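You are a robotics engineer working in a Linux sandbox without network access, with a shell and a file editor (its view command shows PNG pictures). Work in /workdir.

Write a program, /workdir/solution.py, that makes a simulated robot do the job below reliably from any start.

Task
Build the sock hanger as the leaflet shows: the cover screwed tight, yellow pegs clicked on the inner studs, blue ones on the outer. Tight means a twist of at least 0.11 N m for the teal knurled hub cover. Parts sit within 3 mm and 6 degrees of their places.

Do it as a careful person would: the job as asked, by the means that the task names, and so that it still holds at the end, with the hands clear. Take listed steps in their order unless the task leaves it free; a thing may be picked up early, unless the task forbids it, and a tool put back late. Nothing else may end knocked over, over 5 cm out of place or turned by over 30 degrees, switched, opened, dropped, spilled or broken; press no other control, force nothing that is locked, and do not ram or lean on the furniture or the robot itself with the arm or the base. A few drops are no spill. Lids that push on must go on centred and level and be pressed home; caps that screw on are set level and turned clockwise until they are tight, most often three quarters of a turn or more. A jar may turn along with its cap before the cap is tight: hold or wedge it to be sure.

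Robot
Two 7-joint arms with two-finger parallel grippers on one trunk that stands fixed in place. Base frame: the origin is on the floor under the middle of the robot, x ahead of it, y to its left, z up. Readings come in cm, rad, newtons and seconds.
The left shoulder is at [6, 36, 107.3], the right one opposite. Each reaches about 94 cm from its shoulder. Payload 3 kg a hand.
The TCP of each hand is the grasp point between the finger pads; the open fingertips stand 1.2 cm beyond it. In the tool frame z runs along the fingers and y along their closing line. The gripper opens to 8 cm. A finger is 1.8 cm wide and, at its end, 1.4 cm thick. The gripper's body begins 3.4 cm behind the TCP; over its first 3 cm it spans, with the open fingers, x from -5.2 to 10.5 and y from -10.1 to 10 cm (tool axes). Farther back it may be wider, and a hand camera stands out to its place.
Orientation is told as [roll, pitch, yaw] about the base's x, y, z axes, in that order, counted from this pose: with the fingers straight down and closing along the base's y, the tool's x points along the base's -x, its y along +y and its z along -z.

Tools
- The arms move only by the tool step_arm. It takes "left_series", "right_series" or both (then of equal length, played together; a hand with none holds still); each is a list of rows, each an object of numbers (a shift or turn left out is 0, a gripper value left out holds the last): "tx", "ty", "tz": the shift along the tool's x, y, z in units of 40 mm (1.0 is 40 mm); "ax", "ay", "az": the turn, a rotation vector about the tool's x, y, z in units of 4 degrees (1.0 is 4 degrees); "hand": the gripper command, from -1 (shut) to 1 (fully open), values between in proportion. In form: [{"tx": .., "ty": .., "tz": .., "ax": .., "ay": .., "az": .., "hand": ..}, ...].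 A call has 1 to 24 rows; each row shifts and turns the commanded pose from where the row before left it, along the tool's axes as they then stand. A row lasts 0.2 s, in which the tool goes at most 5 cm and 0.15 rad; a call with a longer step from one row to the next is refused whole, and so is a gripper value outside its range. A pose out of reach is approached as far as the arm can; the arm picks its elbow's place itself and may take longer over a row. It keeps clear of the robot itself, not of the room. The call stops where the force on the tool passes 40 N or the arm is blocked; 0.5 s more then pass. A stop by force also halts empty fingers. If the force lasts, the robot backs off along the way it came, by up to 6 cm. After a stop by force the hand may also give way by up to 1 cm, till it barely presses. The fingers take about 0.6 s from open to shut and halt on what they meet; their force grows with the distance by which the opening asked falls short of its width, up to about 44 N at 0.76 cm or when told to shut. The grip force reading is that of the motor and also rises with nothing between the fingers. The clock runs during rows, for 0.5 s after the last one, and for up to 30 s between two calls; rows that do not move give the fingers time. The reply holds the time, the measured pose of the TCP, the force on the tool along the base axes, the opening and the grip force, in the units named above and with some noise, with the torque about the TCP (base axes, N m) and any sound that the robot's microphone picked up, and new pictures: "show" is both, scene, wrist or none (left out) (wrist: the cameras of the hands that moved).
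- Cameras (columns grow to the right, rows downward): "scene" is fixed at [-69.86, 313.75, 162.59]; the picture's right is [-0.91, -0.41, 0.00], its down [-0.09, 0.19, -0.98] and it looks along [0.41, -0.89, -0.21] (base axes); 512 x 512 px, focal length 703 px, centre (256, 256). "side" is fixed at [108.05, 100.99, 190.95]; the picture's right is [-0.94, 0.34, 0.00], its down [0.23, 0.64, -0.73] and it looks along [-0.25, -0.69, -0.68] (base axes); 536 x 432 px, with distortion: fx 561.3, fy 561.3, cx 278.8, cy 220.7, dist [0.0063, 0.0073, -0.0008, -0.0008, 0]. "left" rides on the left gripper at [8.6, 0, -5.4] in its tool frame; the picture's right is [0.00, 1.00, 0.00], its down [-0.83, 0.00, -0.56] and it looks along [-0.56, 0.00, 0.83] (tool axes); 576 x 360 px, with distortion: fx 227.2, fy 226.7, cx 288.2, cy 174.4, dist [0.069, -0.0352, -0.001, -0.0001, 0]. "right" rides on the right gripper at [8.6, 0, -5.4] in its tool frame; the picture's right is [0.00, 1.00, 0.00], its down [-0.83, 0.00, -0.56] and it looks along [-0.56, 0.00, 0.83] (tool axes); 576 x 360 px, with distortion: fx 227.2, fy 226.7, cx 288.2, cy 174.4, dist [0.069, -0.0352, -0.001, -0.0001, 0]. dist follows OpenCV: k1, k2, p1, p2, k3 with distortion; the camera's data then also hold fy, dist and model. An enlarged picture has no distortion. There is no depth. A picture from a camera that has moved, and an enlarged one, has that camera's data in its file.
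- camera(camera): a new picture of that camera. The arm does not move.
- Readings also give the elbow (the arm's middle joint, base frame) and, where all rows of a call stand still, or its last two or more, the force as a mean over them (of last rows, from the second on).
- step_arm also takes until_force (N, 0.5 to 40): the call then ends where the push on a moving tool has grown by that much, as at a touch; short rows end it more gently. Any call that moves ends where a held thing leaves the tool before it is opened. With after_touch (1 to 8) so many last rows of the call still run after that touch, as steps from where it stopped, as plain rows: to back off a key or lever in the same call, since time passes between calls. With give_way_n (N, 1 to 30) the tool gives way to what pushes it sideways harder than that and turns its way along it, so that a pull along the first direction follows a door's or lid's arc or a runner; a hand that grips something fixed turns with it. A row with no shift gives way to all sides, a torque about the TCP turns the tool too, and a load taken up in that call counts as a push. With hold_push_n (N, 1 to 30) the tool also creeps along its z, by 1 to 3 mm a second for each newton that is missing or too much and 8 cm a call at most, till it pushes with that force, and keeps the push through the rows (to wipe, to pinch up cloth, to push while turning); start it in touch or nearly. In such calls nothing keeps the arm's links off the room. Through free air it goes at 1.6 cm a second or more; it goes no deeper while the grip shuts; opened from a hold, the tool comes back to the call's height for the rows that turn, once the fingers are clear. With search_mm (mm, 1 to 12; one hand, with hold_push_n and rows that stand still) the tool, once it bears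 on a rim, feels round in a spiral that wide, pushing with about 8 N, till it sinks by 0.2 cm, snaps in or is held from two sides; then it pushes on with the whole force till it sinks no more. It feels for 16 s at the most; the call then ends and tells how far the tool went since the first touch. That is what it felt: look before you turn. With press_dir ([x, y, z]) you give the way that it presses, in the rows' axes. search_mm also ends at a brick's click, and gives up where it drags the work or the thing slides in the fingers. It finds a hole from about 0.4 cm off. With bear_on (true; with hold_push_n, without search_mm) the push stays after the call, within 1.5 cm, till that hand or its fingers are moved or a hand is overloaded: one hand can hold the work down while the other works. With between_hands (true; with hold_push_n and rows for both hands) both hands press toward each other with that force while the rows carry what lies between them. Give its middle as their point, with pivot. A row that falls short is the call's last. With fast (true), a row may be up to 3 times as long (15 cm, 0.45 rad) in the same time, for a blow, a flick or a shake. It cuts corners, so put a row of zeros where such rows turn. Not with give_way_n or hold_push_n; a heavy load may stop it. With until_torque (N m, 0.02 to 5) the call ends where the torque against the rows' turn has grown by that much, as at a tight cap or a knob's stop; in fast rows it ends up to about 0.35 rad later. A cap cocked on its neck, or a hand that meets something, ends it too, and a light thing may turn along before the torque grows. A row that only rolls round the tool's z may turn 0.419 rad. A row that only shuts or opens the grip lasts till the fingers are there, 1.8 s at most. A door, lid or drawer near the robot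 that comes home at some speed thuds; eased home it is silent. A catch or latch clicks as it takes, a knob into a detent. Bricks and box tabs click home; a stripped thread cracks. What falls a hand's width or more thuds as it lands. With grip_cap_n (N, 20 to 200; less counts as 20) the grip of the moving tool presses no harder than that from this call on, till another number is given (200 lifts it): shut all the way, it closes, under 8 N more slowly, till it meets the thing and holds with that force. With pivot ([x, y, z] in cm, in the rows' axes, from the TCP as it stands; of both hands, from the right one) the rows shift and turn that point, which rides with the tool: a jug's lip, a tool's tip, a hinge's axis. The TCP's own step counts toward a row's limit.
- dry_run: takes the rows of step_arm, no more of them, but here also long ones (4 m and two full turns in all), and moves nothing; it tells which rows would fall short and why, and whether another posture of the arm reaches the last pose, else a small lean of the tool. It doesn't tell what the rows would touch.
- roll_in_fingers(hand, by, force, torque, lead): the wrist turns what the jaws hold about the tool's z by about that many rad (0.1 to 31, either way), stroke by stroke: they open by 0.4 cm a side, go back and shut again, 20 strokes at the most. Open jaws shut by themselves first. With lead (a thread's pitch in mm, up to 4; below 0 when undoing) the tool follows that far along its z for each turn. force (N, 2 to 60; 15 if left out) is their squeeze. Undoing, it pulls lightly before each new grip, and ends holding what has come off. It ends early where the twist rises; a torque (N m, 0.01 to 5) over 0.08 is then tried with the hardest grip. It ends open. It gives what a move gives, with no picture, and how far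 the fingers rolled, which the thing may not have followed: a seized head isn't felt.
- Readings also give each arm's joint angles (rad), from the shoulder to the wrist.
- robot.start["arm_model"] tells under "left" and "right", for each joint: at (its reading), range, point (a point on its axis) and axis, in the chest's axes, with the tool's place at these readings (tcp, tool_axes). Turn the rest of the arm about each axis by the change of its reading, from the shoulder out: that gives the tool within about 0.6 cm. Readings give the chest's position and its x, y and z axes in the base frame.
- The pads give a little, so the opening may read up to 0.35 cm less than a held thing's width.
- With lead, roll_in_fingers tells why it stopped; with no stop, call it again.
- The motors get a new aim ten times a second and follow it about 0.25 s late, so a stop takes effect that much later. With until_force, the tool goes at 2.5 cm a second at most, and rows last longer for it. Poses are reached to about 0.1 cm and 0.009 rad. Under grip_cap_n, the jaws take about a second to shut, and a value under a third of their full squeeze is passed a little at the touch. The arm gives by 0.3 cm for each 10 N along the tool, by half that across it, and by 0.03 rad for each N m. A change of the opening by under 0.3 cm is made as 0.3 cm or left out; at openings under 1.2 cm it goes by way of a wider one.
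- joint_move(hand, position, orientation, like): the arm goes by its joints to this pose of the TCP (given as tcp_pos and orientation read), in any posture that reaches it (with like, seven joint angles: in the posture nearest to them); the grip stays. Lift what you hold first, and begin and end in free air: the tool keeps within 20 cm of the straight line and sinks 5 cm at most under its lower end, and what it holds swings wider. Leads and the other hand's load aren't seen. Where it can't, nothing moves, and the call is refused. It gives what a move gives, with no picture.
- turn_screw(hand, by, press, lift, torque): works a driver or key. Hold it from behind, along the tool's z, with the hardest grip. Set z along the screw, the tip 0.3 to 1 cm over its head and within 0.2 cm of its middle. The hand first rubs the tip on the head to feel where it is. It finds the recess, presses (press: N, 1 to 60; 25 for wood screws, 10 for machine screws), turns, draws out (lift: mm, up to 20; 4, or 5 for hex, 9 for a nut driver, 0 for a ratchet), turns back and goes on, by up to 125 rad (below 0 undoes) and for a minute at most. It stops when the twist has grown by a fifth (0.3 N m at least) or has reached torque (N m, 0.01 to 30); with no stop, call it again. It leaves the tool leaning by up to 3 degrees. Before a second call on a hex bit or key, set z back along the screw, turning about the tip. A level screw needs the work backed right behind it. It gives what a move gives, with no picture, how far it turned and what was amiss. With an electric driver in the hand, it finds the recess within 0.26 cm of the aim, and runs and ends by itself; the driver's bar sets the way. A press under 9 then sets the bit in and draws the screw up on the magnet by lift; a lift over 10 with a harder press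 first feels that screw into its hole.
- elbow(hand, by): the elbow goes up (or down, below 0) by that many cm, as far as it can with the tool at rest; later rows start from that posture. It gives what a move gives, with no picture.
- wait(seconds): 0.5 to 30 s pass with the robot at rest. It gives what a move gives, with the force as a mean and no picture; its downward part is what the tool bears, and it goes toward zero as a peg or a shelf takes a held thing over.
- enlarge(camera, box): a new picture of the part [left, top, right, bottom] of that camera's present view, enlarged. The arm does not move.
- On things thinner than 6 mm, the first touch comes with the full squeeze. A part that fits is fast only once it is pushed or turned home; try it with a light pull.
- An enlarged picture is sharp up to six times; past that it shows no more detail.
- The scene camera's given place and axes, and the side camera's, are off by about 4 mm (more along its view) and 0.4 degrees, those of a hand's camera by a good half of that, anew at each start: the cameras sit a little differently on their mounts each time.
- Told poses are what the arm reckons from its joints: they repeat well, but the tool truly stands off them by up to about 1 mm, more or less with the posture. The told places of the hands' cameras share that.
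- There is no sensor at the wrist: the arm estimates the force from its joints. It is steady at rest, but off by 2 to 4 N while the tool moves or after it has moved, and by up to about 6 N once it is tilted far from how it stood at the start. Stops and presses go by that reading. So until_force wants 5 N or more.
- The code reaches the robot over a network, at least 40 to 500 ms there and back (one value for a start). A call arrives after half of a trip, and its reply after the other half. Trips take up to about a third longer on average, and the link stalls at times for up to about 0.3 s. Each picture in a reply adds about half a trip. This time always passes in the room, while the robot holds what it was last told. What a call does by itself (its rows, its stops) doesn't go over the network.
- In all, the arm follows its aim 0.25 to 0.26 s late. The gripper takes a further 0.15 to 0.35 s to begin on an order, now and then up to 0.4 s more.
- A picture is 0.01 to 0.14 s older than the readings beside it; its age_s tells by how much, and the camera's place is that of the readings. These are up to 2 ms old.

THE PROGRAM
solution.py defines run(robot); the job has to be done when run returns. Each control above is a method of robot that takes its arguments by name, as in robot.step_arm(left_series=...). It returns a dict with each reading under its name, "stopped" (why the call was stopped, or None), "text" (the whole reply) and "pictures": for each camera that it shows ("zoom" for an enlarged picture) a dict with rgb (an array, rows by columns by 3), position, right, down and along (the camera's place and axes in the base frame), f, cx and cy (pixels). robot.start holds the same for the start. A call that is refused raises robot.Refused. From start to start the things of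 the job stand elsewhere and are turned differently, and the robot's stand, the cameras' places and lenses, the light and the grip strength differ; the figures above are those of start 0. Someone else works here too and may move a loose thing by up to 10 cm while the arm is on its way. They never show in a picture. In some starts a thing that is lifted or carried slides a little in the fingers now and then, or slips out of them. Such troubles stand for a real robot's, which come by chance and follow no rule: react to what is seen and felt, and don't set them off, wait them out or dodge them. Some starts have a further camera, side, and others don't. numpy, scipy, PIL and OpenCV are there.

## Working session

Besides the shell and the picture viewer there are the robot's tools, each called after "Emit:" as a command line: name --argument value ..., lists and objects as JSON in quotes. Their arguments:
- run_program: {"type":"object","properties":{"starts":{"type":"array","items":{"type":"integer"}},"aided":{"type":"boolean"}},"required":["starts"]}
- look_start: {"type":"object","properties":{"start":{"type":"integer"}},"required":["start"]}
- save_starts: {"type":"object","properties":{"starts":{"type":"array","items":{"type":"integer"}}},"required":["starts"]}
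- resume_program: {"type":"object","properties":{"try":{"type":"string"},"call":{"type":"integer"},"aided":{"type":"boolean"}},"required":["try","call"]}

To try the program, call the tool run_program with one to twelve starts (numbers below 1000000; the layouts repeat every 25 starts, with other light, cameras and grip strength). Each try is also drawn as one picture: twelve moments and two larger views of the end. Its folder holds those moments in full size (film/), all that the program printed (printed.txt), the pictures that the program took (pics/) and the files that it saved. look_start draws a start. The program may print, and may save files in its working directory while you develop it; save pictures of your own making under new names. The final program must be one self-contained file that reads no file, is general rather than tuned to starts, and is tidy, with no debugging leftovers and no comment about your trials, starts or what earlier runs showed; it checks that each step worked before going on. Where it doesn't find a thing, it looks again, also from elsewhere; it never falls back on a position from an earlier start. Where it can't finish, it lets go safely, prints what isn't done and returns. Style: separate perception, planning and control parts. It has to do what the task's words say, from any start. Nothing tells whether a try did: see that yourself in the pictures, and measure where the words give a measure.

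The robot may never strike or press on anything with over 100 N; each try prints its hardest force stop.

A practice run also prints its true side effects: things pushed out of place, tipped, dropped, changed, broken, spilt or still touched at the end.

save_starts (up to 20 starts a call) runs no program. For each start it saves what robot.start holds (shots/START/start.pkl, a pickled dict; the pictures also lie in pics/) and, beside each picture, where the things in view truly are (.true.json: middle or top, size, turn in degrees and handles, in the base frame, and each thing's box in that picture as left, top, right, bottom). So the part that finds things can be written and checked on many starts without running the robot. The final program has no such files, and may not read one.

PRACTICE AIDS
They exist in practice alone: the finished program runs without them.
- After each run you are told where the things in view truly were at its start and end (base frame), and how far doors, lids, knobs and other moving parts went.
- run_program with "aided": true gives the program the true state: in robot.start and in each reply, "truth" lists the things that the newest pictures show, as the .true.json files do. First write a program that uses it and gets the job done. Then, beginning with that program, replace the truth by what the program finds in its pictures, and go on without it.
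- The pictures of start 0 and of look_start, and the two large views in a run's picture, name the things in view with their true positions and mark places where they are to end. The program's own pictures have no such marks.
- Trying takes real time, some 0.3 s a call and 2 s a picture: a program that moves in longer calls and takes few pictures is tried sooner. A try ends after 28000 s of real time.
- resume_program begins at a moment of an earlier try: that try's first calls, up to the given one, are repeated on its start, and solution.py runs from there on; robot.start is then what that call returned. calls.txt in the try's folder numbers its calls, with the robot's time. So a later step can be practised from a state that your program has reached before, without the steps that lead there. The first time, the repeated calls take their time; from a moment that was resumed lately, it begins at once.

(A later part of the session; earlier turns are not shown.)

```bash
        if bench.vacant("arm"):
            return self.fit_arm
        if bench.vacant("cover"):
            return self.fit_cover
        if not self.tight:
            return self.tighten
        for colour in STUDS:
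            if bench.vacant(colour):
                return functools.partial(self.fit_peg, colour)
        return None if self.inspected else self.inspect

    def work(self):
        """Goes on till the hanger is built; returns the last mishap if it has to give up."""
        mishap = None
        for _ in range(self.PATIENCE):
            try:
                self.recover()
                for step in iter(self.next_step, None):
                    step()
                return None
            except Mishap as error:
                mishap = error
                print(f"Starting over from what is done: {error}.")
        return mishap

    def recover(self):
        """Frees the hands and finds out how everything lies."""
        for hand in self.rig.hands:
            if hand.load and (hand.load.thing is self.bench.hub or hand.width < 0.5 * hand.load.grip.width):
                self.let_go(hand)
        self.take_stock()
        for hand in self.rig.hands:
            if hand.load:
                self.make_way(hand)
                spots = free_spots(self.bench, hand, hand.load.thing, self.bench.hub.pose)
                spots = [spot[0] for spot in spots if hand.reach.strain(hand.tool_for(spot[0])) < math.inf]
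                if not spots:
                    raise Mishap("there is no room to put a part down")
                self.put_down(hand, spots[0])
        left, right = (hand.reach for hand in self.rig.hands)
        if site_cost(self.bench, left, right, self.bench.hub.pose, standing_room(self.bench)) == math.inf:
            self.sited = False

    def finish(self):
        for hand in self.rig.hands:
            if hand.load:
                hand.move(shifted(hand.pose, z=self.bench.table - hand.position[2]), step=1, until_force=8)
                self.let_go(hand)
            self.park(hand)

    def undone(self):
        names = {"arm": "arms", "cover": "cover", "yellow": "yellow pegs", "blue": "blue pegs"}
        items = [f"{name} ({len(self.bench.vacant(kind))} missing)" for kind, name in names.items() if self.bench.vacant(kind)]
        return items + ["tightening the cover"] * (not self.tight) + ["the last check"] * (not self.inspected)

    # Step 1: the hub

    def clear(self, points, site):
        """Sets aside the loose things that lie under these points."""
        for thing in list(self.bench.loose):
            if not Terrain(self.bench, [thing], 0.8).bare(points) and not self.set_aside(thing, site):
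                raise Mishap(f"the {thing.kind} part is in the way and cannot be moved")

    def site_hub(self):
        site = plan_site(self.bench, self.rig.left.reach, self.rig.right.reach)
        if site is None:
            raise Mishap("there is no room for the hanger")
        self.move_hanger(site)
        self.sited = True

    def move_hanger(self, goal):
        """Brings the hub with all that is on it to another pose, just clear of the table."""
        bench, hub = self.bench, self.bench.hub
        own = apply(inverse(hub.pose), footprint([hub] + bench.fitted()))
        turn, shift = wrap(yaw_of(goal) - yaw_of(hub.pose)), goal[:3, 3] - hub.pose[:3, 3]
        way = [shifted(hub.pose @ flat_frame(0, 0, 0, t * turn), *(t * shift)) for t in np.linspace(0, 1, 25)]
        self.clear(np.vstack([apply(pose, own) for pose in (way if bench.filled else [goal])]), goal)

        def replan():
            terrain = Terrain(bench, bench.others(), 0.4)
            grips = CARRY_GRIPS["hub"] if bench.vacant("cover") else HANGER_GRIPS
            hands = self.rig.hands if bench.vacant("cover") else [self.rig.right]
            return plan_transfer(hands, hub, grips, [(goal, 0.0, None)], terrain, terrain)

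        plan = replan()
        if plan is None:
            raise Mishap("the hub cannot be moved")
        hand = self.take(plan, replan).hand
        goal = shifted(goal, z=hub.pose[2, 3] - goal[2, 3])
        if bench.filled:
            moved = hand.move(shifted(hand.pose, z=0.3), hand.tool_for(shifted(goal, z=0.3)), hand.tool_for(goal), step=1.5)
            hub.pose = shifted(hand.load_pose, z=goal[2, 3] - hand.load_pose[2, 3])
            self.let_go(hand, self.HOVER)
            if not moved:
                raise Mishap("the hanger was stopped on its way")
            hub.pose = goal
            self.locate(hub, hand.close_up(hub.corners, 0.9))
        else:
            self.put_down(hand, goal)

    # Step 2: the arms

    def take_part(self, kind):
        """Takes the loose part that is easiest to fit; returns the plan, or None if none can go straight to its place."""
        hand = self.fitter(kind)
        if not self.bench.supply(kind):
            raise Mishap(f"no {kind} part is to be seen")
        plan = cheapest(plan_fitting(self.bench, hand, thing) for thing in self.bench.supply(kind))
        return plan and self.take(plan, lambda: plan_fitting(self.bench, hand, plan.thing))

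    def fetch(self, things):
        """Lays the first of these things that can be moved at a better place."""
        if not any(self.set_aside(thing, self.bench.hub.pose) for thing in things):
            raise Mishap("no part can be brought within reach")

    def fit_arm(self):
        bench, hub = self.bench, self.bench.hub
        plan = self.take_part("arm")
        if plan is None:
            near = [thing for thing in bench.loose if distance_to(thing, hub.middle) < STAR_RADIUS + 1]
            return self.fetch(near + sorted(bench.supply("arm"), key=lambda arm: arm.middle[0]))
        hand, spoke = plan.hand, plan.spoke
        self.travel(hand, hand.tool_for(shifted(bench.seat("arm", spoke), z=1.35)))
        for _ in range(4):
            view = hand.close_up(np.vstack([hub.corners, apply(hand.load_pose, (2, 0, 1))]), 0)
            self.locate(hub, view, self.locate_load(hand, view))
            if inverse(hand.load.held)[0, 3] < HUB_RADIUS - PIN_CIRCLE + FINGER_HALF + 0.05:
                raise Mishap("the arm is held too near its hole")
            if self.drop_on_pin(hand, bench.seat("arm", spoke)):
                break
        else:
            raise Mishap("the arm does not go onto its pin")
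        self.let_go(hand, 4)
        arm = Thing("arm", bench.seat("arm", spoke))
        view = hand.close_up(np.vstack([hub.corners, arm.corners]), 0)
        self.locate(hub, view, [(ARM, arm.pose)])
        self.check_seat(arm, spoke, view, (0.3, 0.3, 0.3, 0.02, 0.05, 0.05))

    def drop_on_pin(self, hand, seat):
        """Lowers the held arm onto its pin; if it stays on top, lifts it again and says so."""
        hand.settle(shifted(seat, z=1.1))
        start = hand.load_pose[2, 3] - seat[2, 3]
        hand.nudge(z=0.55 - start, step=1)
        self.check_grip(hand)
        if hand.load_pose[2, 3] - seat[2, 3] > 0.76:
            hand.nudge(z=0.8, step=1)
            return False
        hand.nudge(z=-0.52, step=0.3)
        return True

    def check_seat(self, thing, spoke, view, sigma):
        """Marks a place as filled if the picture shows the part sitting in it."""
        fit = fit_pose(thing.shape, thing.pose, [view], sigma, blockers=self.bench.blockers(thing))
        distance, angle = gap(self.bench.seat(thing.kind, spoke) if thing.kind == "arm" else thing.pose, fit.pose)
        if fit.support < 0.5 or distance > 0.3 or angle > 0.1:
            raise Mishap(f"the {thing.kind} part does not sit in its place")
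        self.bench.filled.add((thing.kind, spoke))

    # Step 3: the cover

    def stroke_start(self, hand, point):
        """The tool's pose at a point, with the wrist wound back for a long clockwise turn."""
        return tool_pose(point, hand.reach.middle_yaw(point) + self.STROKE / 2)

    def fit_cover(self):
        bench, hub = self.bench, self.bench.hub
        plan = self.take_part("cover")
        if plan is None:
            return self.fetch(bench.supply("cover"))
        hand = plan.hand
        tool = self.stroke_start(hand, hub.pose[:3, 3] + (5.3 + KNOB_HOLD) * UP)
        self.travel(hand, shifted(tool, *(5 * heading(tool_angles(tool)[0]))))
        view = hand.close_up(np.vstack([hub.corners, hand.load_pose[:3, 3]]), 0)
        self.locate(hub, view, self.locate_load(hand, view))
        top = flat_frame(*hub.pose[:3, 3] + (POST_TOP + 0.3) * UP, yaw_of(hand.load_pose))
        hand.move(hand.tool_for(shifted(top, z=1)))
        hand.settle(top)
        hand.nudge(z=THREAD_START - 0.15 - (hand.load_pose[2, 3] - hub.pose[2, 3]), step=0.4)
        self.check_grip(hand)
        if hand.load_pose[2, 3] - hub.pose[2, 3] > THREAD_START + 0.35:
            hand.nudge(z=2)
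            raise Mishap("the cover does not go onto the post")
        bench.filled.add(("cover", 0))
        self.screw(hand, self.STROKE, self.LIGHT_PUSH)

    def screw(self, hand, angle, push):
        """One clockwise stroke while pressing down, which holds the hub fast on the table; then lets go."""
        hand.roll(angle, 0.22, hold_push_n=push, until_torque=0.6)
        hand.nudge(z=max(hand.push - 2, 0) / 20)
        self.let_go(hand, 1.2)

    def tighten(self):
        """Screws the cover down till it drags the hub round against a firm press on the table."""
        bench, hub, hand = self.bench, self.bench.hub, self.rig.right
        self.clear(footprint([Thing("arm", hub.pose @ flat_frame(0, 0, 0, yaw) @ spoke_frame(0))
                              for yaw in np.radians(np.arange(0, 360, 5))]), hub.pose)
        self.make_way(hand)
        firm = False
        for _ in range(12):
            self.travel(hand, self.stroke_start(hand, hub.pose[:3, 3] + (THREAD_START + KNOB_HOLD + 2.2) * UP), 4.6)
            view, before = hand.close_up(hub.corners, 0.5), yaw_of(hub.pose)
            cover = self.locate_screwed(view)
            height = cover.pose[2, 3] - hub.pose[2, 3] - ARM_SIDE
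            if firm and height < 0.08 and abs(wrap(yaw_of(hub.pose) - before, math.pi / 3)) > 0.2:
                self.tight = True
                return self.take_stock()
            firm = height < 1.2 * THREAD_PITCH * self.FINAL_STROKE / (2 * math.pi) + 0.03
            left = (height - 0.05) / THREAD_PITCH * 2 * math.pi
            cover.pose = frame(cover.pose[:3, 3])
            self.close_on(hand, cover, knob_grip(tool_angles(hand.pose)[0]))
            self.screw(hand, self.FINAL_STROKE if firm else min(left, self.STROKE), self.FIRM_PUSH if firm else self.LIGHT_PUSH)
        raise Mishap("the cover does not get tight")

    def locate_screwed(self, view):
        """Finds the cover on its post, and the hub with its arms under it."""
        hub = self.bench.hub
        start = shifted(frame(hub.pose[:3, 3]), z=(ARM_SIDE + THREAD_START) / 2)
        start = search_pose(COVER, start, view, (0.9, 0.9, 0.3, 0, 0, 0), 0.15)
        fit = fit_pose(COVER, start, [view], (0.3, 0.3, 0.4, 0.005, 0.005, 0))
        if fit.support < 0.55:
            raise Mishap("the cover is not on the post")
        blockers = [(COVER, fit.pose)]
        start = flat_frame(*fit.pose[:2, 3], hub.pose[2, 3], yaw_of(hub.pose))
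        start = search_pose(STAR, start, view, (0, 0, 0, 0, 0, math.pi / 6), 0.08, blockers)
        hub.pose = fit_pose(STAR, start, [view], (0.1, 0.1, 0.1, 0, 0, 0.2), blockers=blockers).pose
        return Thing("cover", fit.pose)

    # Steps 4 and 5: the pegs

    def fit_peg(self, colour):
        bench, hand = self.bench, self.fitter(colour)
        plan = self.take_part(colour)
        if plan is None:
            angle = plan_turn(bench, hand.reach, colour)
            return self.move_hanger(bench.hub.pose @ flat_frame(0, 0, 0, angle))
        arm = Thing("arm", bench.seat("arm", plan.spoke))
        on_arm = inverse(arm.pose) @ plan.goal
        self.travel(hand, hand.tool_for(shifted(plan.goal, z=2.2)))
        for _ in range(4):
            around = apply(arm.pose @ on_arm, box(-3.5, 3.5, -1, 1, -ARM_SIDE, 0))
            view = hand.close_up(np.vstack([apply(hand.load_pose, PEG.corners), around]))
            self.locate(arm, view, self.locate_load(hand, view))
            if self.snap_on(hand, arm.pose @ on_arm):
                break
        else:
            raise Mishap("the peg does not click onto its stud")
        self.let_go(hand)
        peg = Thing(colour, arm.pose @ on_arm)
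        self.check_seat(peg, plan.spoke, hand.close_up(peg.corners, 1.0), (0.3, 0.3, 0.3, 0.05, 0.05, 0.1))

    def snap_on(self, hand, seat):
        """Presses the held peg onto its stud till it clicks; if it does not, lifts it again and says so."""
        hand.settle(shifted(seat, z=1.2))
        aim = hand.load_pose[2, 3] - seat[2, 3]
        for depth in np.arange(-0.35, -1.4, -0.15):
            hand.nudge(z=depth - aim, step=0.25)
            aim, clicked = depth, self.rig.heard("snap")
            if clicked or hand.push > 26:
                break
        hand.nudge(z=hand.load_pose[2, 3] - seat[2, 3] - aim)
        self.check_grip(hand)
        if not clicked:
            hand.move(hand.tool_for(shifted(seat, z=2.2)), step=1)
        return clicked

    # The last check

    def inspect(self):
        self.inspected = True


def run(robot):
    job = Assembly(robot)
    mishap = job.work()
    job.finish()
    print(f"Not done: {', '.join(job.undone())} ({mishap})." if mishap else "The sock hanger is built.")
E
python3 - <<'E'
s=open('/workdir/src/25_parts.py').read()
s=s.replace('''COVER = Shape(''','''STAR = Shape(hub_pieces() + [apply(spoke_frame(k), piece) for k in range(SPOKES) for piece in arm_pieces()])
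COVER = Shape(''')
open('/workdir/src/25_parts.py','w').write(s)
E
cat > dev/dbg.py <<'E'

# ---- dev logging ----
import time as _time, traceback as _tb
np.set_printoptions(precision=2,suppress=True,linewidth=200)
def xyyaw(p): return np.array([*p[:3,3],np.degrees(yaw_of(p))])
def tw(p): return np.concatenate([p[:3,3],np.degrees(rotvec(p[:3,:3]))])
_KNOWN=('t:','left_','right_','chest','left joints','right joints')
def extra(r): return ' | '.join(l for l in r['text'].split('\n') if not l.startswith(_KNOWN))
_log=open('log.txt','w'); _print=print; _S={'n':0,'t':0,'rig':None}
def log(*a): _print(*a,file=_log,flush=True)
def print(*a): log('!!',_S['n'],_S['t'],*a)
_names={id(HUB):'hub',id(ARM):'arm',id(COVER):'cover',id(PEG):'peg',id(STAR):'star',id(BOARD):'board'}
def dump(view,items,tag='',blockers=()):
    sc=1.5
    im=cv2.resize(view.rgb[...,::-1],None,fx=sc,fy=sc,interpolation=cv2.INTER_CUBIC)
    for sh,pose in items:
        p=sh.trace(view,pose,blockers,spacing=5)[2]
        for u in view.project(apply(pose,p)):
            cv2.circle(im,tuple(((u+0.5)*sc*8-4).round().astype(int)),7,(0,0,255),-1,cv2.LINE_AA,3)
    cv2.imwrite('ov%04d_%s.jpg'%(_S['n'],tag),im)
_call=Rig.call
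def _logged_call(self,name,**a):
    r=_call(self,name,**a); _S['n']+=1; _S['t']=r.get('t'); _S['rig']=self
    if name not in ('camera','enlarge'):
        for h in self.hands:
            if f'{h.side}_series' in a or a.get('hand')==h.side:
                log(f"    {_S['n']} t={r['t']} {h.side[0]}{len(a.get(h.side+'_series',[]))} p={h.position} a={np.array(tool_angles(h.pose))} F={np.array(h.read('force'))} Mz={h.read('moment')[2]} w={h.width}",extra(r))
    return r
Rig.call=_logged_call
_sfit=Sighting.fit
def _logged_fit(self,shape,pose,view,blockers=()):
    f=_sfit(self,shape,pose,view,blockers); held=self in HELD.values()
    log(f"  FIT {_S['n']} {'held' if held else 'rest'} {_names[id(shape)]} s={f.support:.2f} n={f.count} at={xyyaw(f.pose)} d={tw(inverse(pose)@f.pose)}")
    if f.support<0.72: dump(view,[(shape,f.pose)],_names[id(shape)],blockers)
    return f
Sighting.fit=_logged_fit
def _wrap(cls,name,after=None):
    f=getattr(cls,name)
    def g(self,*a,**k):
        log(f"> {name} {_S['n']} t={_S['t']}",*[x if isinstance(x,(str,int,float)) else getattr(x,'side',getattr(x,'kind','')) for x in a])
        r=f(self,*a,**k)
        if after: after(self,r,*a)
        return r
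    setattr(cls,name,g)
def _stock(self,r,*a):
    b=self.bench; log('  STOCK table',round(b.table,2),'hub',xyyaw(b.hub.pose),'board',b.board and xyyaw(b.board.pose),'edge',b.top[:,0].min().round(1),'backdrop',MAP_POINTS[b.backdrop>0][:,0].min() if b.backdrop.any() else None)
    log('   ',' '.join(f"{t.kind[0]}{np.array([*t.middle[:2],math.degrees(yaw_of(t.pose))]).round(1)}" for t in b.loose))
_wrap(Handler,'take_stock',_stock)
_wrap(Handler,'calibrate',lambda s,r,h:log('  MOUNT',h.side,(h.mount*[1,1,1,100,100,100]).round(3).tolist(),'bias',h.bias,'hub',xyyaw(s.bench.hub.pose)))
_wrap(Handler,'take',lambda s,r,*a:log('  TOOK',r.thing.kind,r.hand.side,'spoke',r.spoke,'grip',np.array([*r.grip.pose[:3,3],*tool_angles(r.grip.pose)]),'goal',xyyaw(r.goal),'cost',round(r.cost,2)))
for _n in ('set_aside','put_down'): _wrap(Handler,_n)
for _n in ('site_hub','move_hanger','fit_arm','fit_cover','tighten','screw','fit_peg','inspect','recover','finish'): _wrap(Assembly,_n)
_cs=Assembly.check_seat
def _logged_seat(self,thing,spoke,view,sigma):
    f=fit_pose(thing.shape,thing.pose,[view],sigma,blockers=self.bench.blockers(thing))
    log(f"  SEAT {_S['n']} {thing.kind} {spoke} s={f.support:.2f}",tw(inverse(self.bench.seat('arm',spoke) if thing.kind=='arm' else thing.pose)@f.pose))
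    try: return _cs(self,thing,spoke,view,sigma)
    except Mishap: dump(view,[(thing.shape,f.pose)],'seat'); raise
Assembly.check_seat=_logged_seat
_ls=Assembly.locate_screwed
def _logged_screwed(self,view):
    c=_ls(self,view); log(f"  SCREWED {_S['n']} cover",c.pose[:3,3],'hub',xyyaw(self.bench.hub.pose),'h',round(c.pose[2,3]-self.bench.hub.pose[2,3],3)); dump(view,[(COVER,c.pose),(STAR,self.bench.hub.pose)],'screwed'); return c
Assembly.locate_screwed=_logged_screwed
_run=run
def run(robot):
    try: _run(robot)
    except Exception: log(_tb.format_exc()); raise
E
sed -i 's/^for f in sorted(glob.glob(.\/workdir\/src\/\*.py.)):/for f in sorted(glob.glob("\/workdir\/src\/*.py")):/' dev/lib.py; dev/mk.sh; cat > dev/t4.py <<'E'
exec(open('/workdir/dev/lib.py').read())
import time
class H: pass
L,R=H(),H(); L.reach=Reach(np.array([6,36,107.3])); R.reach=Reach(np.array([6,-36,107.3])); L.pose=tool_pose((50,30,100),0); R.pose=tool_pose((50,-30,100),0); L.side='l'; R.side='r'
for s in (101,103,104,105,108,111,115,121):
    fs=sorted(glob.glob(f'/workdir/runs/012_start{s}/pics/*.png')); fs=[f for f in fs if '/000_' not in f and 'zoom' not in f]
    t0=time.time(); B=Bench(); B.read(Survey([hand_view(f) for f in fs])); t1=time.time()
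    B.loose=[t for t in B.loose if t.middle[0]<94]
    site=plan_site(B,L.reach,R.reach); t2=time.time()
    print(s,round(B.table,2),xyyaw(B.hub.pose),'site',xyyaw(site),len(B.loose),round(t1-t0,1),round(t2-t1,1))
    T=Terrain(B,B.others(),0.4); p=plan_transfer([L,R],B.hub,CARRY_GRIPS['hub'],[(site,0,None)],T,T); print('   hub',p.hand.side,tool_angles(p.grip.pose),p.cost)
    B.hub.pose=site
    while B.supply('arm'):
        t0=time.time(); p=cheapest(plan_fitting(B,L,t) for t in B.supply('arm'))
        if p: B.loose.remove(p.thing); B.filled.add(('arm',p.spoke)); print('   arm',p.thing.middle.round(0),p.spoke,round(p.cost,2),round(time.time()-t0,1))
        else:
            near=[t for t in B.loose if distance_to(t,B.hub.middle)<STAR_RADIUS+1]
            for t in near+sorted(B.supply('arm'),key=lambda a:a.middle[0]):
                T=Terrain(B,B.things(t),0.2); p=plan_transfer([L,R],t,CARRY_GRIPS[t.kind],free_spots(B,L if t.kind=='arm' else R,t,site),T,T)
                if p: print('   fetch',t.kind,t.middle.round(0),p.hand.side,p.grip.pose[:3,3],np.array(tool_angles(p.grip.pose)),xyyaw(p.goal),round(time.time()-t0,1)); t.pose=p.goal; break
            else: print('STUCK'); break
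    B.filled|={('cover',0)}; B.loose=[t for t in B.loose if t.kind!='cover']; out=[]; t0=time.time()
    for c in STUDS:
        n=0
        while B.supply(c) and n<4:
            p=cheapest(plan_fitting(B,R,t) for t in B.supply(c))
            if p: B.loose.remove(p.thing); B.filled.add((c,p.spoke)); out.append('%s%d(%.2f,%.1f)'%(c[0],p.spoke,tool_angles(p.grip.pose)[1],p.cost))
            else: a=plan_turn(B,R.reach,c); n+=1; out.append('turn%d'%math.degrees(a)); B.hub.pose=B.hub.pose@flat_frame(0,0,0,a)
    print('  ',*out,round(time.time()-t0,1))
E
python3 dev/t4.py
```

```text
101 74.39 [ 68.436  -0.599  74.39  -10.468] site [ 67.     9.    74.39 -30.  ] 18 1.8 0.7
   hub r (0.5235987755982988, 0.0) 0.07304036646924084
   arm [75. 27. 76.] 5 0.88 0.0
   arm [67. 31. 76.] 4 1.01 0.0
   arm [71. 32. 76.] 0 1.22 0.0
   arm [80. 32. 76.] 1 1.54 0.0
   fetch arm [88. 17. 76.] l [5.711 0.04  2.937] [-1.833  0.31 ] [ 81.5    29.     74.39  -76.529] 0.2
   arm [83. 23. 76.] 3 1.74 0.0
   y5(0.00,0.0) y3(0.00,0.1) y4(0.00,0.3) y0(-0.05,1.3) y2(-0.20,2.3) turn-85 y1(-0.15,2.0) b1(0.00,0.0) b0(0.00,0.1) b4(0.00,0.3) turn-59 b2(0.00,0.4) b5(-0.05,1.1) turn-59 b3(-0.20,2.7) 0.4
103 74.54 [ 63.928  -0.152  74.543 -28.365] site [ 67.      7.     74.543 -30.   ] 19 1.9 0.7
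   hub r (0.7853981633974483, 0.0) 0.026089163628356404
   arm [60. 22. 76.] 5 0.63 0.0
   arm [67. 26. 76.] 4 0.85 0.0
   arm [85. 26. 76.] 0 2.44 0.0
   fetch arm [71. 29. 76.] l [ 5.7   -0.326  2.804] [1.571 0.1  ] [ 69.     39.     74.543 -93.252] 0.3
   arm [75. 31. 76.] 3 1.42 0.0
   arm [69. 33. 76.] 1 1.52 0.0
   fetch arm [92. 25. 76.] l [ 5.567 -0.23   3.009] [-2.094  0.52 ] [ 81.5    31.5    74.543 -68.101] 0.2
   arm [84. 26. 76.] 2 2.6 0.0
   y5(0.00,0.0) y3(0.00,0.2) y4(0.00,0.3) y0(0.00,0.9) y2(-0.10,1.6) turn-80 y1(-0.10,2.0) b4(0.00,0.1) b0(0.00,0.1) b1(0.00,0.3) turn50 b5(0.00,0.1) b3(-0.05,1.1) turn59 b2(0.30,3.7) 0.4
104 73.67 [ 70.631  -6.803  73.67  -19.576] site [ 67.     2.    73.67 -35.  ] 19 1.8 0.9
   hub r (0.5235987755982988, 0.0) 0.0709868498529613
   arm [71. 22. 75.] 5 0.86 0.0
   arm [76. 26. 75.] 4 1.2 0.0
   arm [55. 26. 75.] 0 1.36 0.0
   arm [65. 30. 75.] 1 1.6 0.0
   arm [81. 32. 75.] 3 1.93 0.0
   fetch arm [87. 21. 75.] l [5.7   0.041 2.937] [-1.571  0.31 ] [ 81.5    29.     73.67  -99.321] 0.2
   arm [81. 23. 75.] 2 2.22 0.0
   y5(0.00,0.0) y3(0.00,0.1) y0(0.00,0.1) y4(0.00,0.5) y2(-0.15,2.0) turn-45 y1(-0.20,2.6) b0(0.00,0.0) b4(0.00,0.1) b5(0.00,0.2) b3(-0.10,1.0) b1(-0.20,2.7) turn65 b2(0.30,3.6) 0.3
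105 74.48 [ 74.522  -0.921  74.484 -22.217] site [ 67.      5.     74.484 -35.   ] 19 1.7 0.7
   hub r (0.7853981633974483, 0.0) 0.21434501646854331
   arm [72. 23. 76.] 5 0.79 0.0
   arm [64. 24. 76.] 4 0.9 0.0
   arm [76. 29. 76.] 0 1.36 0.0
   arm [83. 30. 76.] 1 1.92 0.0
   fetch arm [ 79. -62.  76.] r [3.3   0.    1.705] [3.142 0.2  ] [56.5   24.    74.484  0.   ] 0.2
   arm [62. 24. 76.] 2 1.67 0.0
   fetch arm [90. 23. 76.] l [ 5.7   -0.059  2.968] [-1.571  0.38 ] [ 81.5    31.5    74.484 -92.979] 0.2
   arm [81. 26. 76.] 3 1.61 0.0
   y3(0.00,0.1) y0(0.00,0.1) y4(0.00,0.2) y5(0.00,1.0) y2(-0.10,1.6) turn-59 y1(-0.10,1.8) b4(0.00,0.1) b5(0.00,0.2) b0(0.00,0.2) b1(-0.05,1.3) b3(0.35,4.1) turn-70 turn-10 turn-10 turn-10 0.3
108 73.51 [ 68.319   7.744  73.508 -53.406] site [ 69.      6.     73.508 -30.   ] 18 1.8 1.0
   hub r (1.3089969389957472, 0.0) 0.07484179596115015
   arm [74. 24. 75.] 5 0.84 0.0
   arm [70. 27. 75.] 4 0.95 0.0
   arm [57. 24. 75.] 0 1.25 0.0
   arm [80. 33. 75.] 3 1.65 0.0
   arm [85. 33. 75.] 1 2.16 0.0
   y5(0.00,0.1) y3(0.00,0.1) y4(0.00,0.2) y0(-0.05,1.4) y2(-0.25,2.4) turn-85 y1(-0.15,2.1) b4(0.00,0.0) b0(0.00,0.1) b5(0.00,0.2) b1(0.00,0.3) turn-119 b3(-0.10,1.9) b2(-0.20,2.5) 0.4
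111 73.85 [ 71.817   3.758  73.846 -38.566] site [ 67.      2.     73.846 -35.   ] 19 1.8 0.9
   hub l (0.2617993877991494, 0.0) 0.026414425498007058
   arm [68. 23. 75.] 4 0.99 0.0
   arm [75. 29. 75.] 5 1.3 0.0
   arm [82. 26. 75.] 0 1.51 0.0
   fetch arm [62. 20. 75.] l [1.   0.   1.55] [-0.  0.] [ 64.     34.     73.846 -91.559] 0.3
   arm [64. 28. 75.] 1 1.5 0.0
   fetch arm [58. 25. 75.] l [5.9  0.   1.55] [3.142 0.   ] [59.    24.    73.846 90.   ] 0.3
   arm [59. 30. 75.] 2 2.12 0.0
   fetch arm [90. 30. 75.] l [5.689 0.04  2.937] [-1.309  0.31 ] [ 81.5    36.5    73.846 -98.365] 0.2
   arm [81. 31. 75.] 3 1.81 0.0
   y3(0.00,0.1) y0(0.00,0.1) y5(0.00,0.2) y4(0.00,1.1) y2(-0.05,1.4) turn-45 y1(-0.15,2.2) b4(0.00,0.1) b0(0.00,0.1) b5(0.00,0.2) b3(0.00,0.8) b1(-0.20,2.6) turn65 turn10 turn-10 turn10 0.4
115 74.2 [ 73.536   7.182  74.198 -64.329] site [ 69.      7.     74.198 -90.   ] 19 1.8 0.9
   hub l (0.7853981633974483, 0.0) 0.06995046422635896
   arm [64. 22. 75.] 0 0.7 0.0
   arm [56. 26. 75.] 5 1.11 0.0
   arm [77. 30. 75.] 1 1.28 0.0
   arm [71. 32. 75.] 4 1.45 0.0
   arm [83. 27. 75.] 2 2.5 0.0
   fetch arm [91. 19. 75.] l [ 5.7   -0.162  2.992] [-1.571  0.45 ] [ 81.5    34.     74.198 -89.147] 0.2
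   arm [82. 28. 75.] 3 2.21 0.0
   y0(0.00,0.0) y4(0.00,0.1) y5(0.00,0.3) y1(-0.10,1.7) y3(-0.15,2.3) turn-80 y2(-0.05,0.6) b5(0.00,0.0) b1(0.00,0.1) b0(0.00,0.2) b2(0.00,0.9) turn115 b4(0.00,0.2) b3(-0.05,1.2) 0.4
121 74.13 [ 65.15    3.722  74.128 -10.828] site [ 67.      8.     74.128 -30.   ] 18 1.8 0.6
   hub r (0.5235987755982988, 0.0) 0.06734174510170059
   arm [75. 23. 75.] 4 0.8 0.0
   arm [69. 30. 75.] 5 1.03 0.0
   arm [65. 26. 75.] 0 0.94 0.0
   arm [82. 26. 75.] 1 1.48 0.0
   fetch arm [87. 31. 75.] l [5.664 0.134 2.9  ] [-1.309  0.24 ] [  81.5     36.5     74.128 -101.682] 0.2
   arm [80. 31. 75.] 3 1.52 0.0
   y5(0.00,0.0) y3(0.00,0.1) y4(0.00,0.2) y0(0.00,1.0) y2(-0.20,2.2) turn-85 y1(-0.15,2.0) b4(0.00,0.0) b1(0.00,0.0) b0(0.00,0.1) turn-59 b5(0.00,0.3) b2(-0.05,1.3) turn-59 b3(-0.20,2.6) 0.4
```

```bash
cd /workdir; ls; wc -l src/*.py dev/*.py
```

```text
__pycache__
dev
m0.png
m1.png
m2.png
pics
runs
shots
solution.py
src
start0
    14 src/00_head.py
    73 src/10_geometry.py
   119 src/20_shapes_core.py
   109 src/25_parts.py
    87 src/30_view.py
   125 src/35_fit.py
   207 src/40_survey.py
    67 src/42_bench.py
   283 src/45_plan.py
   149 src/50_control.py
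   205 src/55_handling.py
   298 src/60_job.py
    50 dev/base.py
    67 dev/dbg.py
    35 dev/e1.py
    15 dev/e2.py
    34 dev/e3.py
    36 dev/e4.py
    25 dev/e5.py
    12 dev/e6.py
    47 dev/e7.py
    59 dev/e8.py
    27 dev/fitpeg.py
    13 dev/geo.py
    59 dev/lib.py
    16 dev/mont.py
    36 dev/sk1.py
    15 dev/t1.py
    15 dev/t2.py
     8 dev/t3.py
    29 dev/t4.py
  2334 total
```

```bash
cd /workdir; cat src/00_head.py src/10_geometry.py src/20_shapes_core.py src/25_parts.py
```

```text
"""Builds the sock hanger: six arms into the hub, the cover screwed tight, then the pegs.

Units are cm, rad and newtons. Poses are 4 x 4 matrices in the robot's base frame.
"""

import functools
import itertools
import math

import cv2
import numpy as np
from scipy.spatial import ConvexHull
from scipy.spatial.transform import Rotation

# ============================================================================
# Geometry
# ============================================================================

UP = np.array([0.0, 0.0, 1.0])


def rotation(vector):
    return cv2.Rodrigues(np.asarray(vector, float))[0]


def rotvec(matrix):
    return Rotation.from_matrix(matrix).as_rotvec()


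def frame(position=(0, 0, 0), axes=None):
    """A 4 x 4 pose."""
    pose = np.eye(4)
    pose[:3, 3] = position
    if axes is not None:
        pose[:3, :3] = axes
    return pose


def flat_frame(x, y, z, yaw):
    return frame((x, y, z), rotation((0, 0, yaw)))


def twist_frame(twist):
    return frame(twist[:3], rotation(twist[3:]))


def inverse(pose):
    return frame(-pose[:3, :3].T @ pose[:3, 3], pose[:3, :3].T)


def apply(pose, points):
    return np.asarray(points, float) @ pose[:3, :3].T + pose[:3, 3]


def shifted(pose, x=0.0, y=0.0, z=0.0):
    """The pose moved along the base axes."""
    return frame((x, y, z)) @ pose


def yaw_of(pose):
    return math.atan2(pose[1, 0], pose[0, 0])


def wrap(angle, period=2 * math.pi):
    return (angle + period / 2) % period - period / 2


def heading(angle):
    return np.array([math.cos(angle), math.sin(angle)])


def gap(a, b):
    """Distance (cm) and angle (rad) between two poses."""
    change = inverse(a) @ b
    return np.linalg.norm(change[:3, 3]), np.linalg.norm(rotvec(change[:3, :3]))


def hull_of(points):
    """The convex outline of points seen from above."""
    return cv2.convexHull(np.ascontiguousarray(np.asarray(points)[:, :2], np.float32))[:, 0]


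def depth_in(outline, point):
    """How far a point lies inside a convex outline (negative outside)."""
    return cv2.pointPolygonTest(outline, (float(point[0]), float(point[1])), True)


# ============================================================================
# Models of the parts and of the gripper
# ============================================================================


class Shape:
    """A rigid part as a union of convex pieces, with the edges that a camera can trace.

    `solids` are traced and hide what lies behind them, `marks` (flat outlines such as the
    mouth of a hole) are only traced, `screens` only hide, `bulk` only takes up room.
    """

    def __init__(self, solids=(), marks=(), screens=(), bulk=()):
        self.pieces = list(solids) + list(screens) + list(bulk)
        self.hulls, corners, ends, normals, owners = [], [], [], [], []
        count = 0
        for points in solids:
            hull = ConvexHull(points)
            for face, beside in enumerate(hull.neighbors):
                for k, other in enumerate(beside):
                    pair = hull.equations[[face, other], :3]
                    if other > face and pair[0] @ pair[1] < 0.9999:
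                        ends.append(np.delete(hull.simplices[face], k) + count)
                        normals.append(pair)
                        owners.append(len(self.hulls))
            self.hulls.append(np.unique(hull.equations.round(6), axis=0))
            corners.append(points)
            count += len(points)
        for points in marks:
            for k in range(len(points)):
                ends.append(np.array([k, (k + 1) % len(points)]) + count)
                normals.append([UP, UP])
                owners.append(-1)
            corners.append(points)
            count += len(points)
        for points in screens:
            self.hulls.append(np.unique(ConvexHull(points).equations.round(6), axis=0))
            corners.append(points)
        self.corners = np.vstack(corners)
        self.ends, self.normals, self.owners = np.array(ends), np.array(normals), np.array(owners)
        if ends:
            self.sharp = ((self.normals[:, 0] * self.normals[:, 1]).sum(1) < 0.8) | (self.owners < 0)

    def cloud(self):
        return cloud(self.pieces)

    def hides(self, points, eye, margin=-0.004):
        """Which points (own frame) are hidden from the eye by this shape."""
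        hidden = np.zeros(len(points), bool)
        for planes in self.hulls:
            start = points @ planes[:, :3].T + planes[:, 3] - margin
            slope = (planes[:, :3] @ eye + planes[:, 3] - margin) - start
            with np.errstate(divide="ignore", invalid="ignore"):
                cross = -start / slope
            enter = np.where(slope < 0, cross, 0.0).max(1)
            leave = np.where(slope >= 0, cross, 1.0).min(1)
            hidden |= np.maximum(enter, 0.0) < np.minimum(leave, 1.0)
        return hidden

    def trace(self, view, pose, blockers=(), spacing=5.0, everywhere=False):
        """Points on the visible edges: (edge index, fraction along it, own-frame point, tangent)."""
        eye = apply(inverse(pose), view.position)
        a, b = self.corners[self.ends[:, 0]], self.corners[self.ends[:, 1]]
        facing = (self.normals * (eye - a)[:, None]).sum(2) > 0
        edges = np.flatnonzero((facing[:, 0] != facing[:, 1]) | (self.sharp & facing.all(1)))
        length = np.linalg.norm(view.project(apply(pose, a[edges])) - view.project(apply(pose, b[edges])), axis=1)
        total = np.cumsum(np.minimum(length, 2000.0))
        at = np.arange(spacing / 2, total[-1], spacing)
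        which = np.searchsorted(total, at)
        part = ((total[which] - at) / np.minimum(length[which], 2000.0))[:, None]
        edges = edges[which]
        points = a[edges] + part * (b[edges] - a[edges])
        world = apply(pose, points)
        keep = view.covers(world) | everywhere
        edges, part, points, world = edges[keep], part[keep], points[keep], world[keep]
        keep = ~self.hides(points, eye)
        for k, planes in enumerate(self.hulls):
            buried = (points @ planes[:, :3].T + planes[:, 3]).max(1) < 0.005
            keep &= ~buried | (self.owners[edges] == k) | (self.owners[edges] < 0)
        for shape, place in list(blockers) + view.blockers:
            back = inverse(place)
            keep &= ~shape.hides(apply(back, world), apply(back, view.position), margin=0.06)
        tangents = b[edges] - a[edges]
        tangents /= np.linalg.norm(tangents, axis=1, keepdims=True)
        return edges[keep], part[keep], points[keep], tangents[keep]


def box(x0, x1, y0, y1, z0, z1):
    return np.array([(x, y, z) for x in (x0, x1) for y in (y0, y1) for z in (z0, z1)], float)


def ring(radius, z, centre=(0, 0), sides=20):
    a = np.arange(sides) * 2 * math.pi / sides
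    radius *= 2 / (1 + math.cos(math.pi / sides))
    return np.stack([centre[0] + radius * np.cos(a), centre[1] + radius * np.sin(a), np.full(sides, z)], 1)


def lathe(profile, centre=(0, 0), sides=20):
    """A convex body of revolution from (radius, height) pairs."""
    return np.vstack([ring(r, z, centre, sides) for r, z in profile])


def slab(outline, half):
    """An (x, z) outline drawn out to both sides in y."""
    return np.array([(x, y, z) for x, z in outline for y in (-half, half)], float)


def cloud(pieces, spacing=0.6):
    """Points all over convex pieces."""
    points = []
    for piece in pieces:
        axes = [np.linspace(a, b, 2 + int((b - a) / spacing)) for a, b in zip(piece.min(0), piece.max(0))]
        grid, planes = np.array(list(itertools.product(*axes))), ConvexHull(piece).equations
        depth = (grid @ planes[:, :3].T + planes[:, 3]).max(1)
        points += [piece, grid[(depth < 1e-6) & (depth > -0.9 * spacing)]]
    return np.vstack(points)


# Dimensions of the parts. Each part's origin is at its underside: the hub's and the cover's on
# their axis (the hub's x along the spoke that lies 30 degrees clockwise of the hook), an arm's
# under its hole with x along it, a peg's in its socket with x across its wide side.
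SPOKES = 6
HUB_RADIUS, PIN_CIRCLE, PIN_TOP, POST_TOP, HOOK_ANGLE = 4.97, 3.1, 1.27, 2.8, math.pi / 6
ARM_ROOT, ARM_MIDDLE, ARM_END, ARM_SIDE, STUD_TOP = -0.9, 5.9, 12.7, 1.4, 2.3
STUDS = {"yellow": 5.7, "blue": 11.5}
COVER_RADIUS, COVER_TOP, THREAD_PITCH, THREAD_START = 4.19, 2.1, 0.19, 2.0
PEG_TOP = 6.4
BOARD_HALF, BOARD_TOP = (9.97, 7.97), 0.8
BOARD_PINS = [np.array([x, y, BOARD_TOP]) for x in (-7.5, -2.5, 2.5, 7.5) for y in (-5.5, 0.0, 5.5)]
STAR_RADIUS = PIN_CIRCLE + ARM_END


def spoke_frame(index):
    """The place of an arm in the hub's frame."""
    return flat_frame(0, 0, 0, index * 2 * math.pi / SPOKES) @ frame((PIN_CIRCLE, 0, 0))


def seat_frame(kind, spoke):
    """The place of a part in the hub's frame."""
    if kind == "cover":
        return frame((0, 0, ARM_SIDE))
    return spoke_frame(spoke) @ frame((STUDS[kind], 0, ARM_SIDE) if kind in STUDS else (0, 0, 0))


def hub_pieces():
    pieces = [lathe([(HUB_RADIUS, 0), (HUB_RADIUS, 0.34)], sides=32), lathe([(1.19, 0.1), (1.19, 1.26)], sides=24),
              lathe([(0.4, 0.5), (0.4, POST_TOP - 0.11), (0.3, POST_TOP - 0.02)], sides=16)]
    wedge = [(x, y, z) for x, y in ((1.72, 0), (4.585, 1.745), (4.945, 0), (4.585, -1.745)) for z in (0.1, 0.89)]
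    for k in range(SPOKES):
        pieces.append(apply(spoke_frame(k), lathe([(0.36, 0.1), (0.36, 1.19), (0.28, PIN_TOP)], sides=16)))
        pieces.append(apply(flat_frame(0, 0, 0, (k + 0.5) * math.pi / 3), wedge))
    return pieces


def hook_pieces():
    pieces = [box(HUB_RADIUS, 8.6, -0.4, 0.4, 0, 0.8), lathe([(3.0, 0), (3.0, 0.8)], (11.3, 0))]
    return [apply(flat_frame(0, 0, 0, HOOK_ANGLE), piece) for piece in pieces]


def arm_pieces():
    pieces = [box(ARM_ROOT, 2.11, -0.7, 0.7, 0.4, ARM_SIDE), box(2.11, ARM_END - 0.03, -0.68, 0.68, 0.08, 1.35)]
    return pieces + [lathe([(0.3, 1.0), (0.3, 2.21), (0.22, 2.29)], (x, 0), 16) for x in STUDS.values()]


def cover_pieces():
    return [lathe([(COVER_RADIUS, 0), (COVER_RADIUS, 0.27)], sides=40),
            lathe([(1.59, 0.1), (1.59, COVER_TOP - 0.17), (1.45, COVER_TOP - 0.04)], sides=32)]


def peg_pieces():
    jaw = [[(0.74, 1.44), (1.045, 1.44), (0.72, 3.53), (0.257, 3.53)],
           [(0.257, 3.53), (0.72, 3.53), (0.785, 4.9), (0.76, 5.0), (0.305, 5.0), (0.02, 4.55)],
           [(0.305, 5.0), (0.76, 5.0), (0.39, PEG_TOP - 0.02), (0.02, 6.08), (0.02, 5.43)]]
    spring = lathe([(0.41, -0.645), (0.41, 0.645)])[:, [0, 2, 1]] + (0, 0, 3.61)
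    pieces = [lathe([(0.65, 0), (0.65, 1.21), (0.24, 1.4)], sides=24), lathe([(0.24, 1.39), (0.24, 3.3)], sides=12), spring]
    return pieces + [slab(outline, 0.59) * (side, 1, 1) for outline in jaw for side in (1, -1)]


HUB = Shape(hub_pieces(), bulk=hook_pieces())
ARM = Shape(arm_pieces(), marks=[ring(0.4, ARM_SIDE)])
STAR = Shape(hub_pieces() + [apply(spoke_frame(k), piece) for k in range(SPOKES) for piece in arm_pieces()])
COVER = Shape(cover_pieces())
PEG = Shape(peg_pieces())
BOARD = Shape([box(-BOARD_HALF[0], BOARD_HALF[0], -BOARD_HALF[1], BOARD_HALF[1], 0, BOARD_TOP)])
SHAPES = {"hub": HUB, "arm": ARM, "cover": COVER, "yellow": PEG, "blue": PEG, "board": BOARD}


class Thing:
    """A part at a place."""

    def __init__(self, kind, pose):
        self.kind, self.shape, self.pose = kind, SHAPES[kind], pose

    @property
    def corners(self):
        return apply(self.pose, self.shape.corners)

    @property
    def outline(self):
        return hull_of(apply(self.pose, np.vstack(self.shape.pieces)))

    @property
    def middle(self):
        return apply(self.pose, (self.shape.corners.min(0) + self.shape.corners.max(0)) / 2)


# The gripper, in its tool frame.
FINGERTIP, FINGER_HALF, FINGER_THICKNESS = 1.2, 0.9, 1.4
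CAMERA_HOUSING = box(2.3, 10.5, -2.2, 2.2, -9, -4.1)


def gripper_pieces(opening):
    pieces = [box(-2.3, 2.3, -10.2, 10.2, -10, -3.4), box(-5.2, -2.3, -1.8, 1.8, -8, -3.6)]
    for side in (1, -1):
        inner = opening / 2
        pad = box(-FINGER_HALF, FINGER_HALF, inner, inner + FINGER_THICKNESS, -0.6, FINGERTIP)
        stem = np.vstack([box(-0.95, 0.95, inner + 0.6, inner + 1.45, -0.7, -0.6),
                          box(-1.1, 1.1, inner + 1.0, inner + 2.65, -3.4, -2.2)])
        pieces += [pad * (1, side, 1), stem * (1, side, 1)]
    return pieces


@functools.lru_cache(maxsize=None)
def gripper_cloud(opening):
    return cloud(gripper_pieces(opening) + [CAMERA_HOUSING], 0.7)
```

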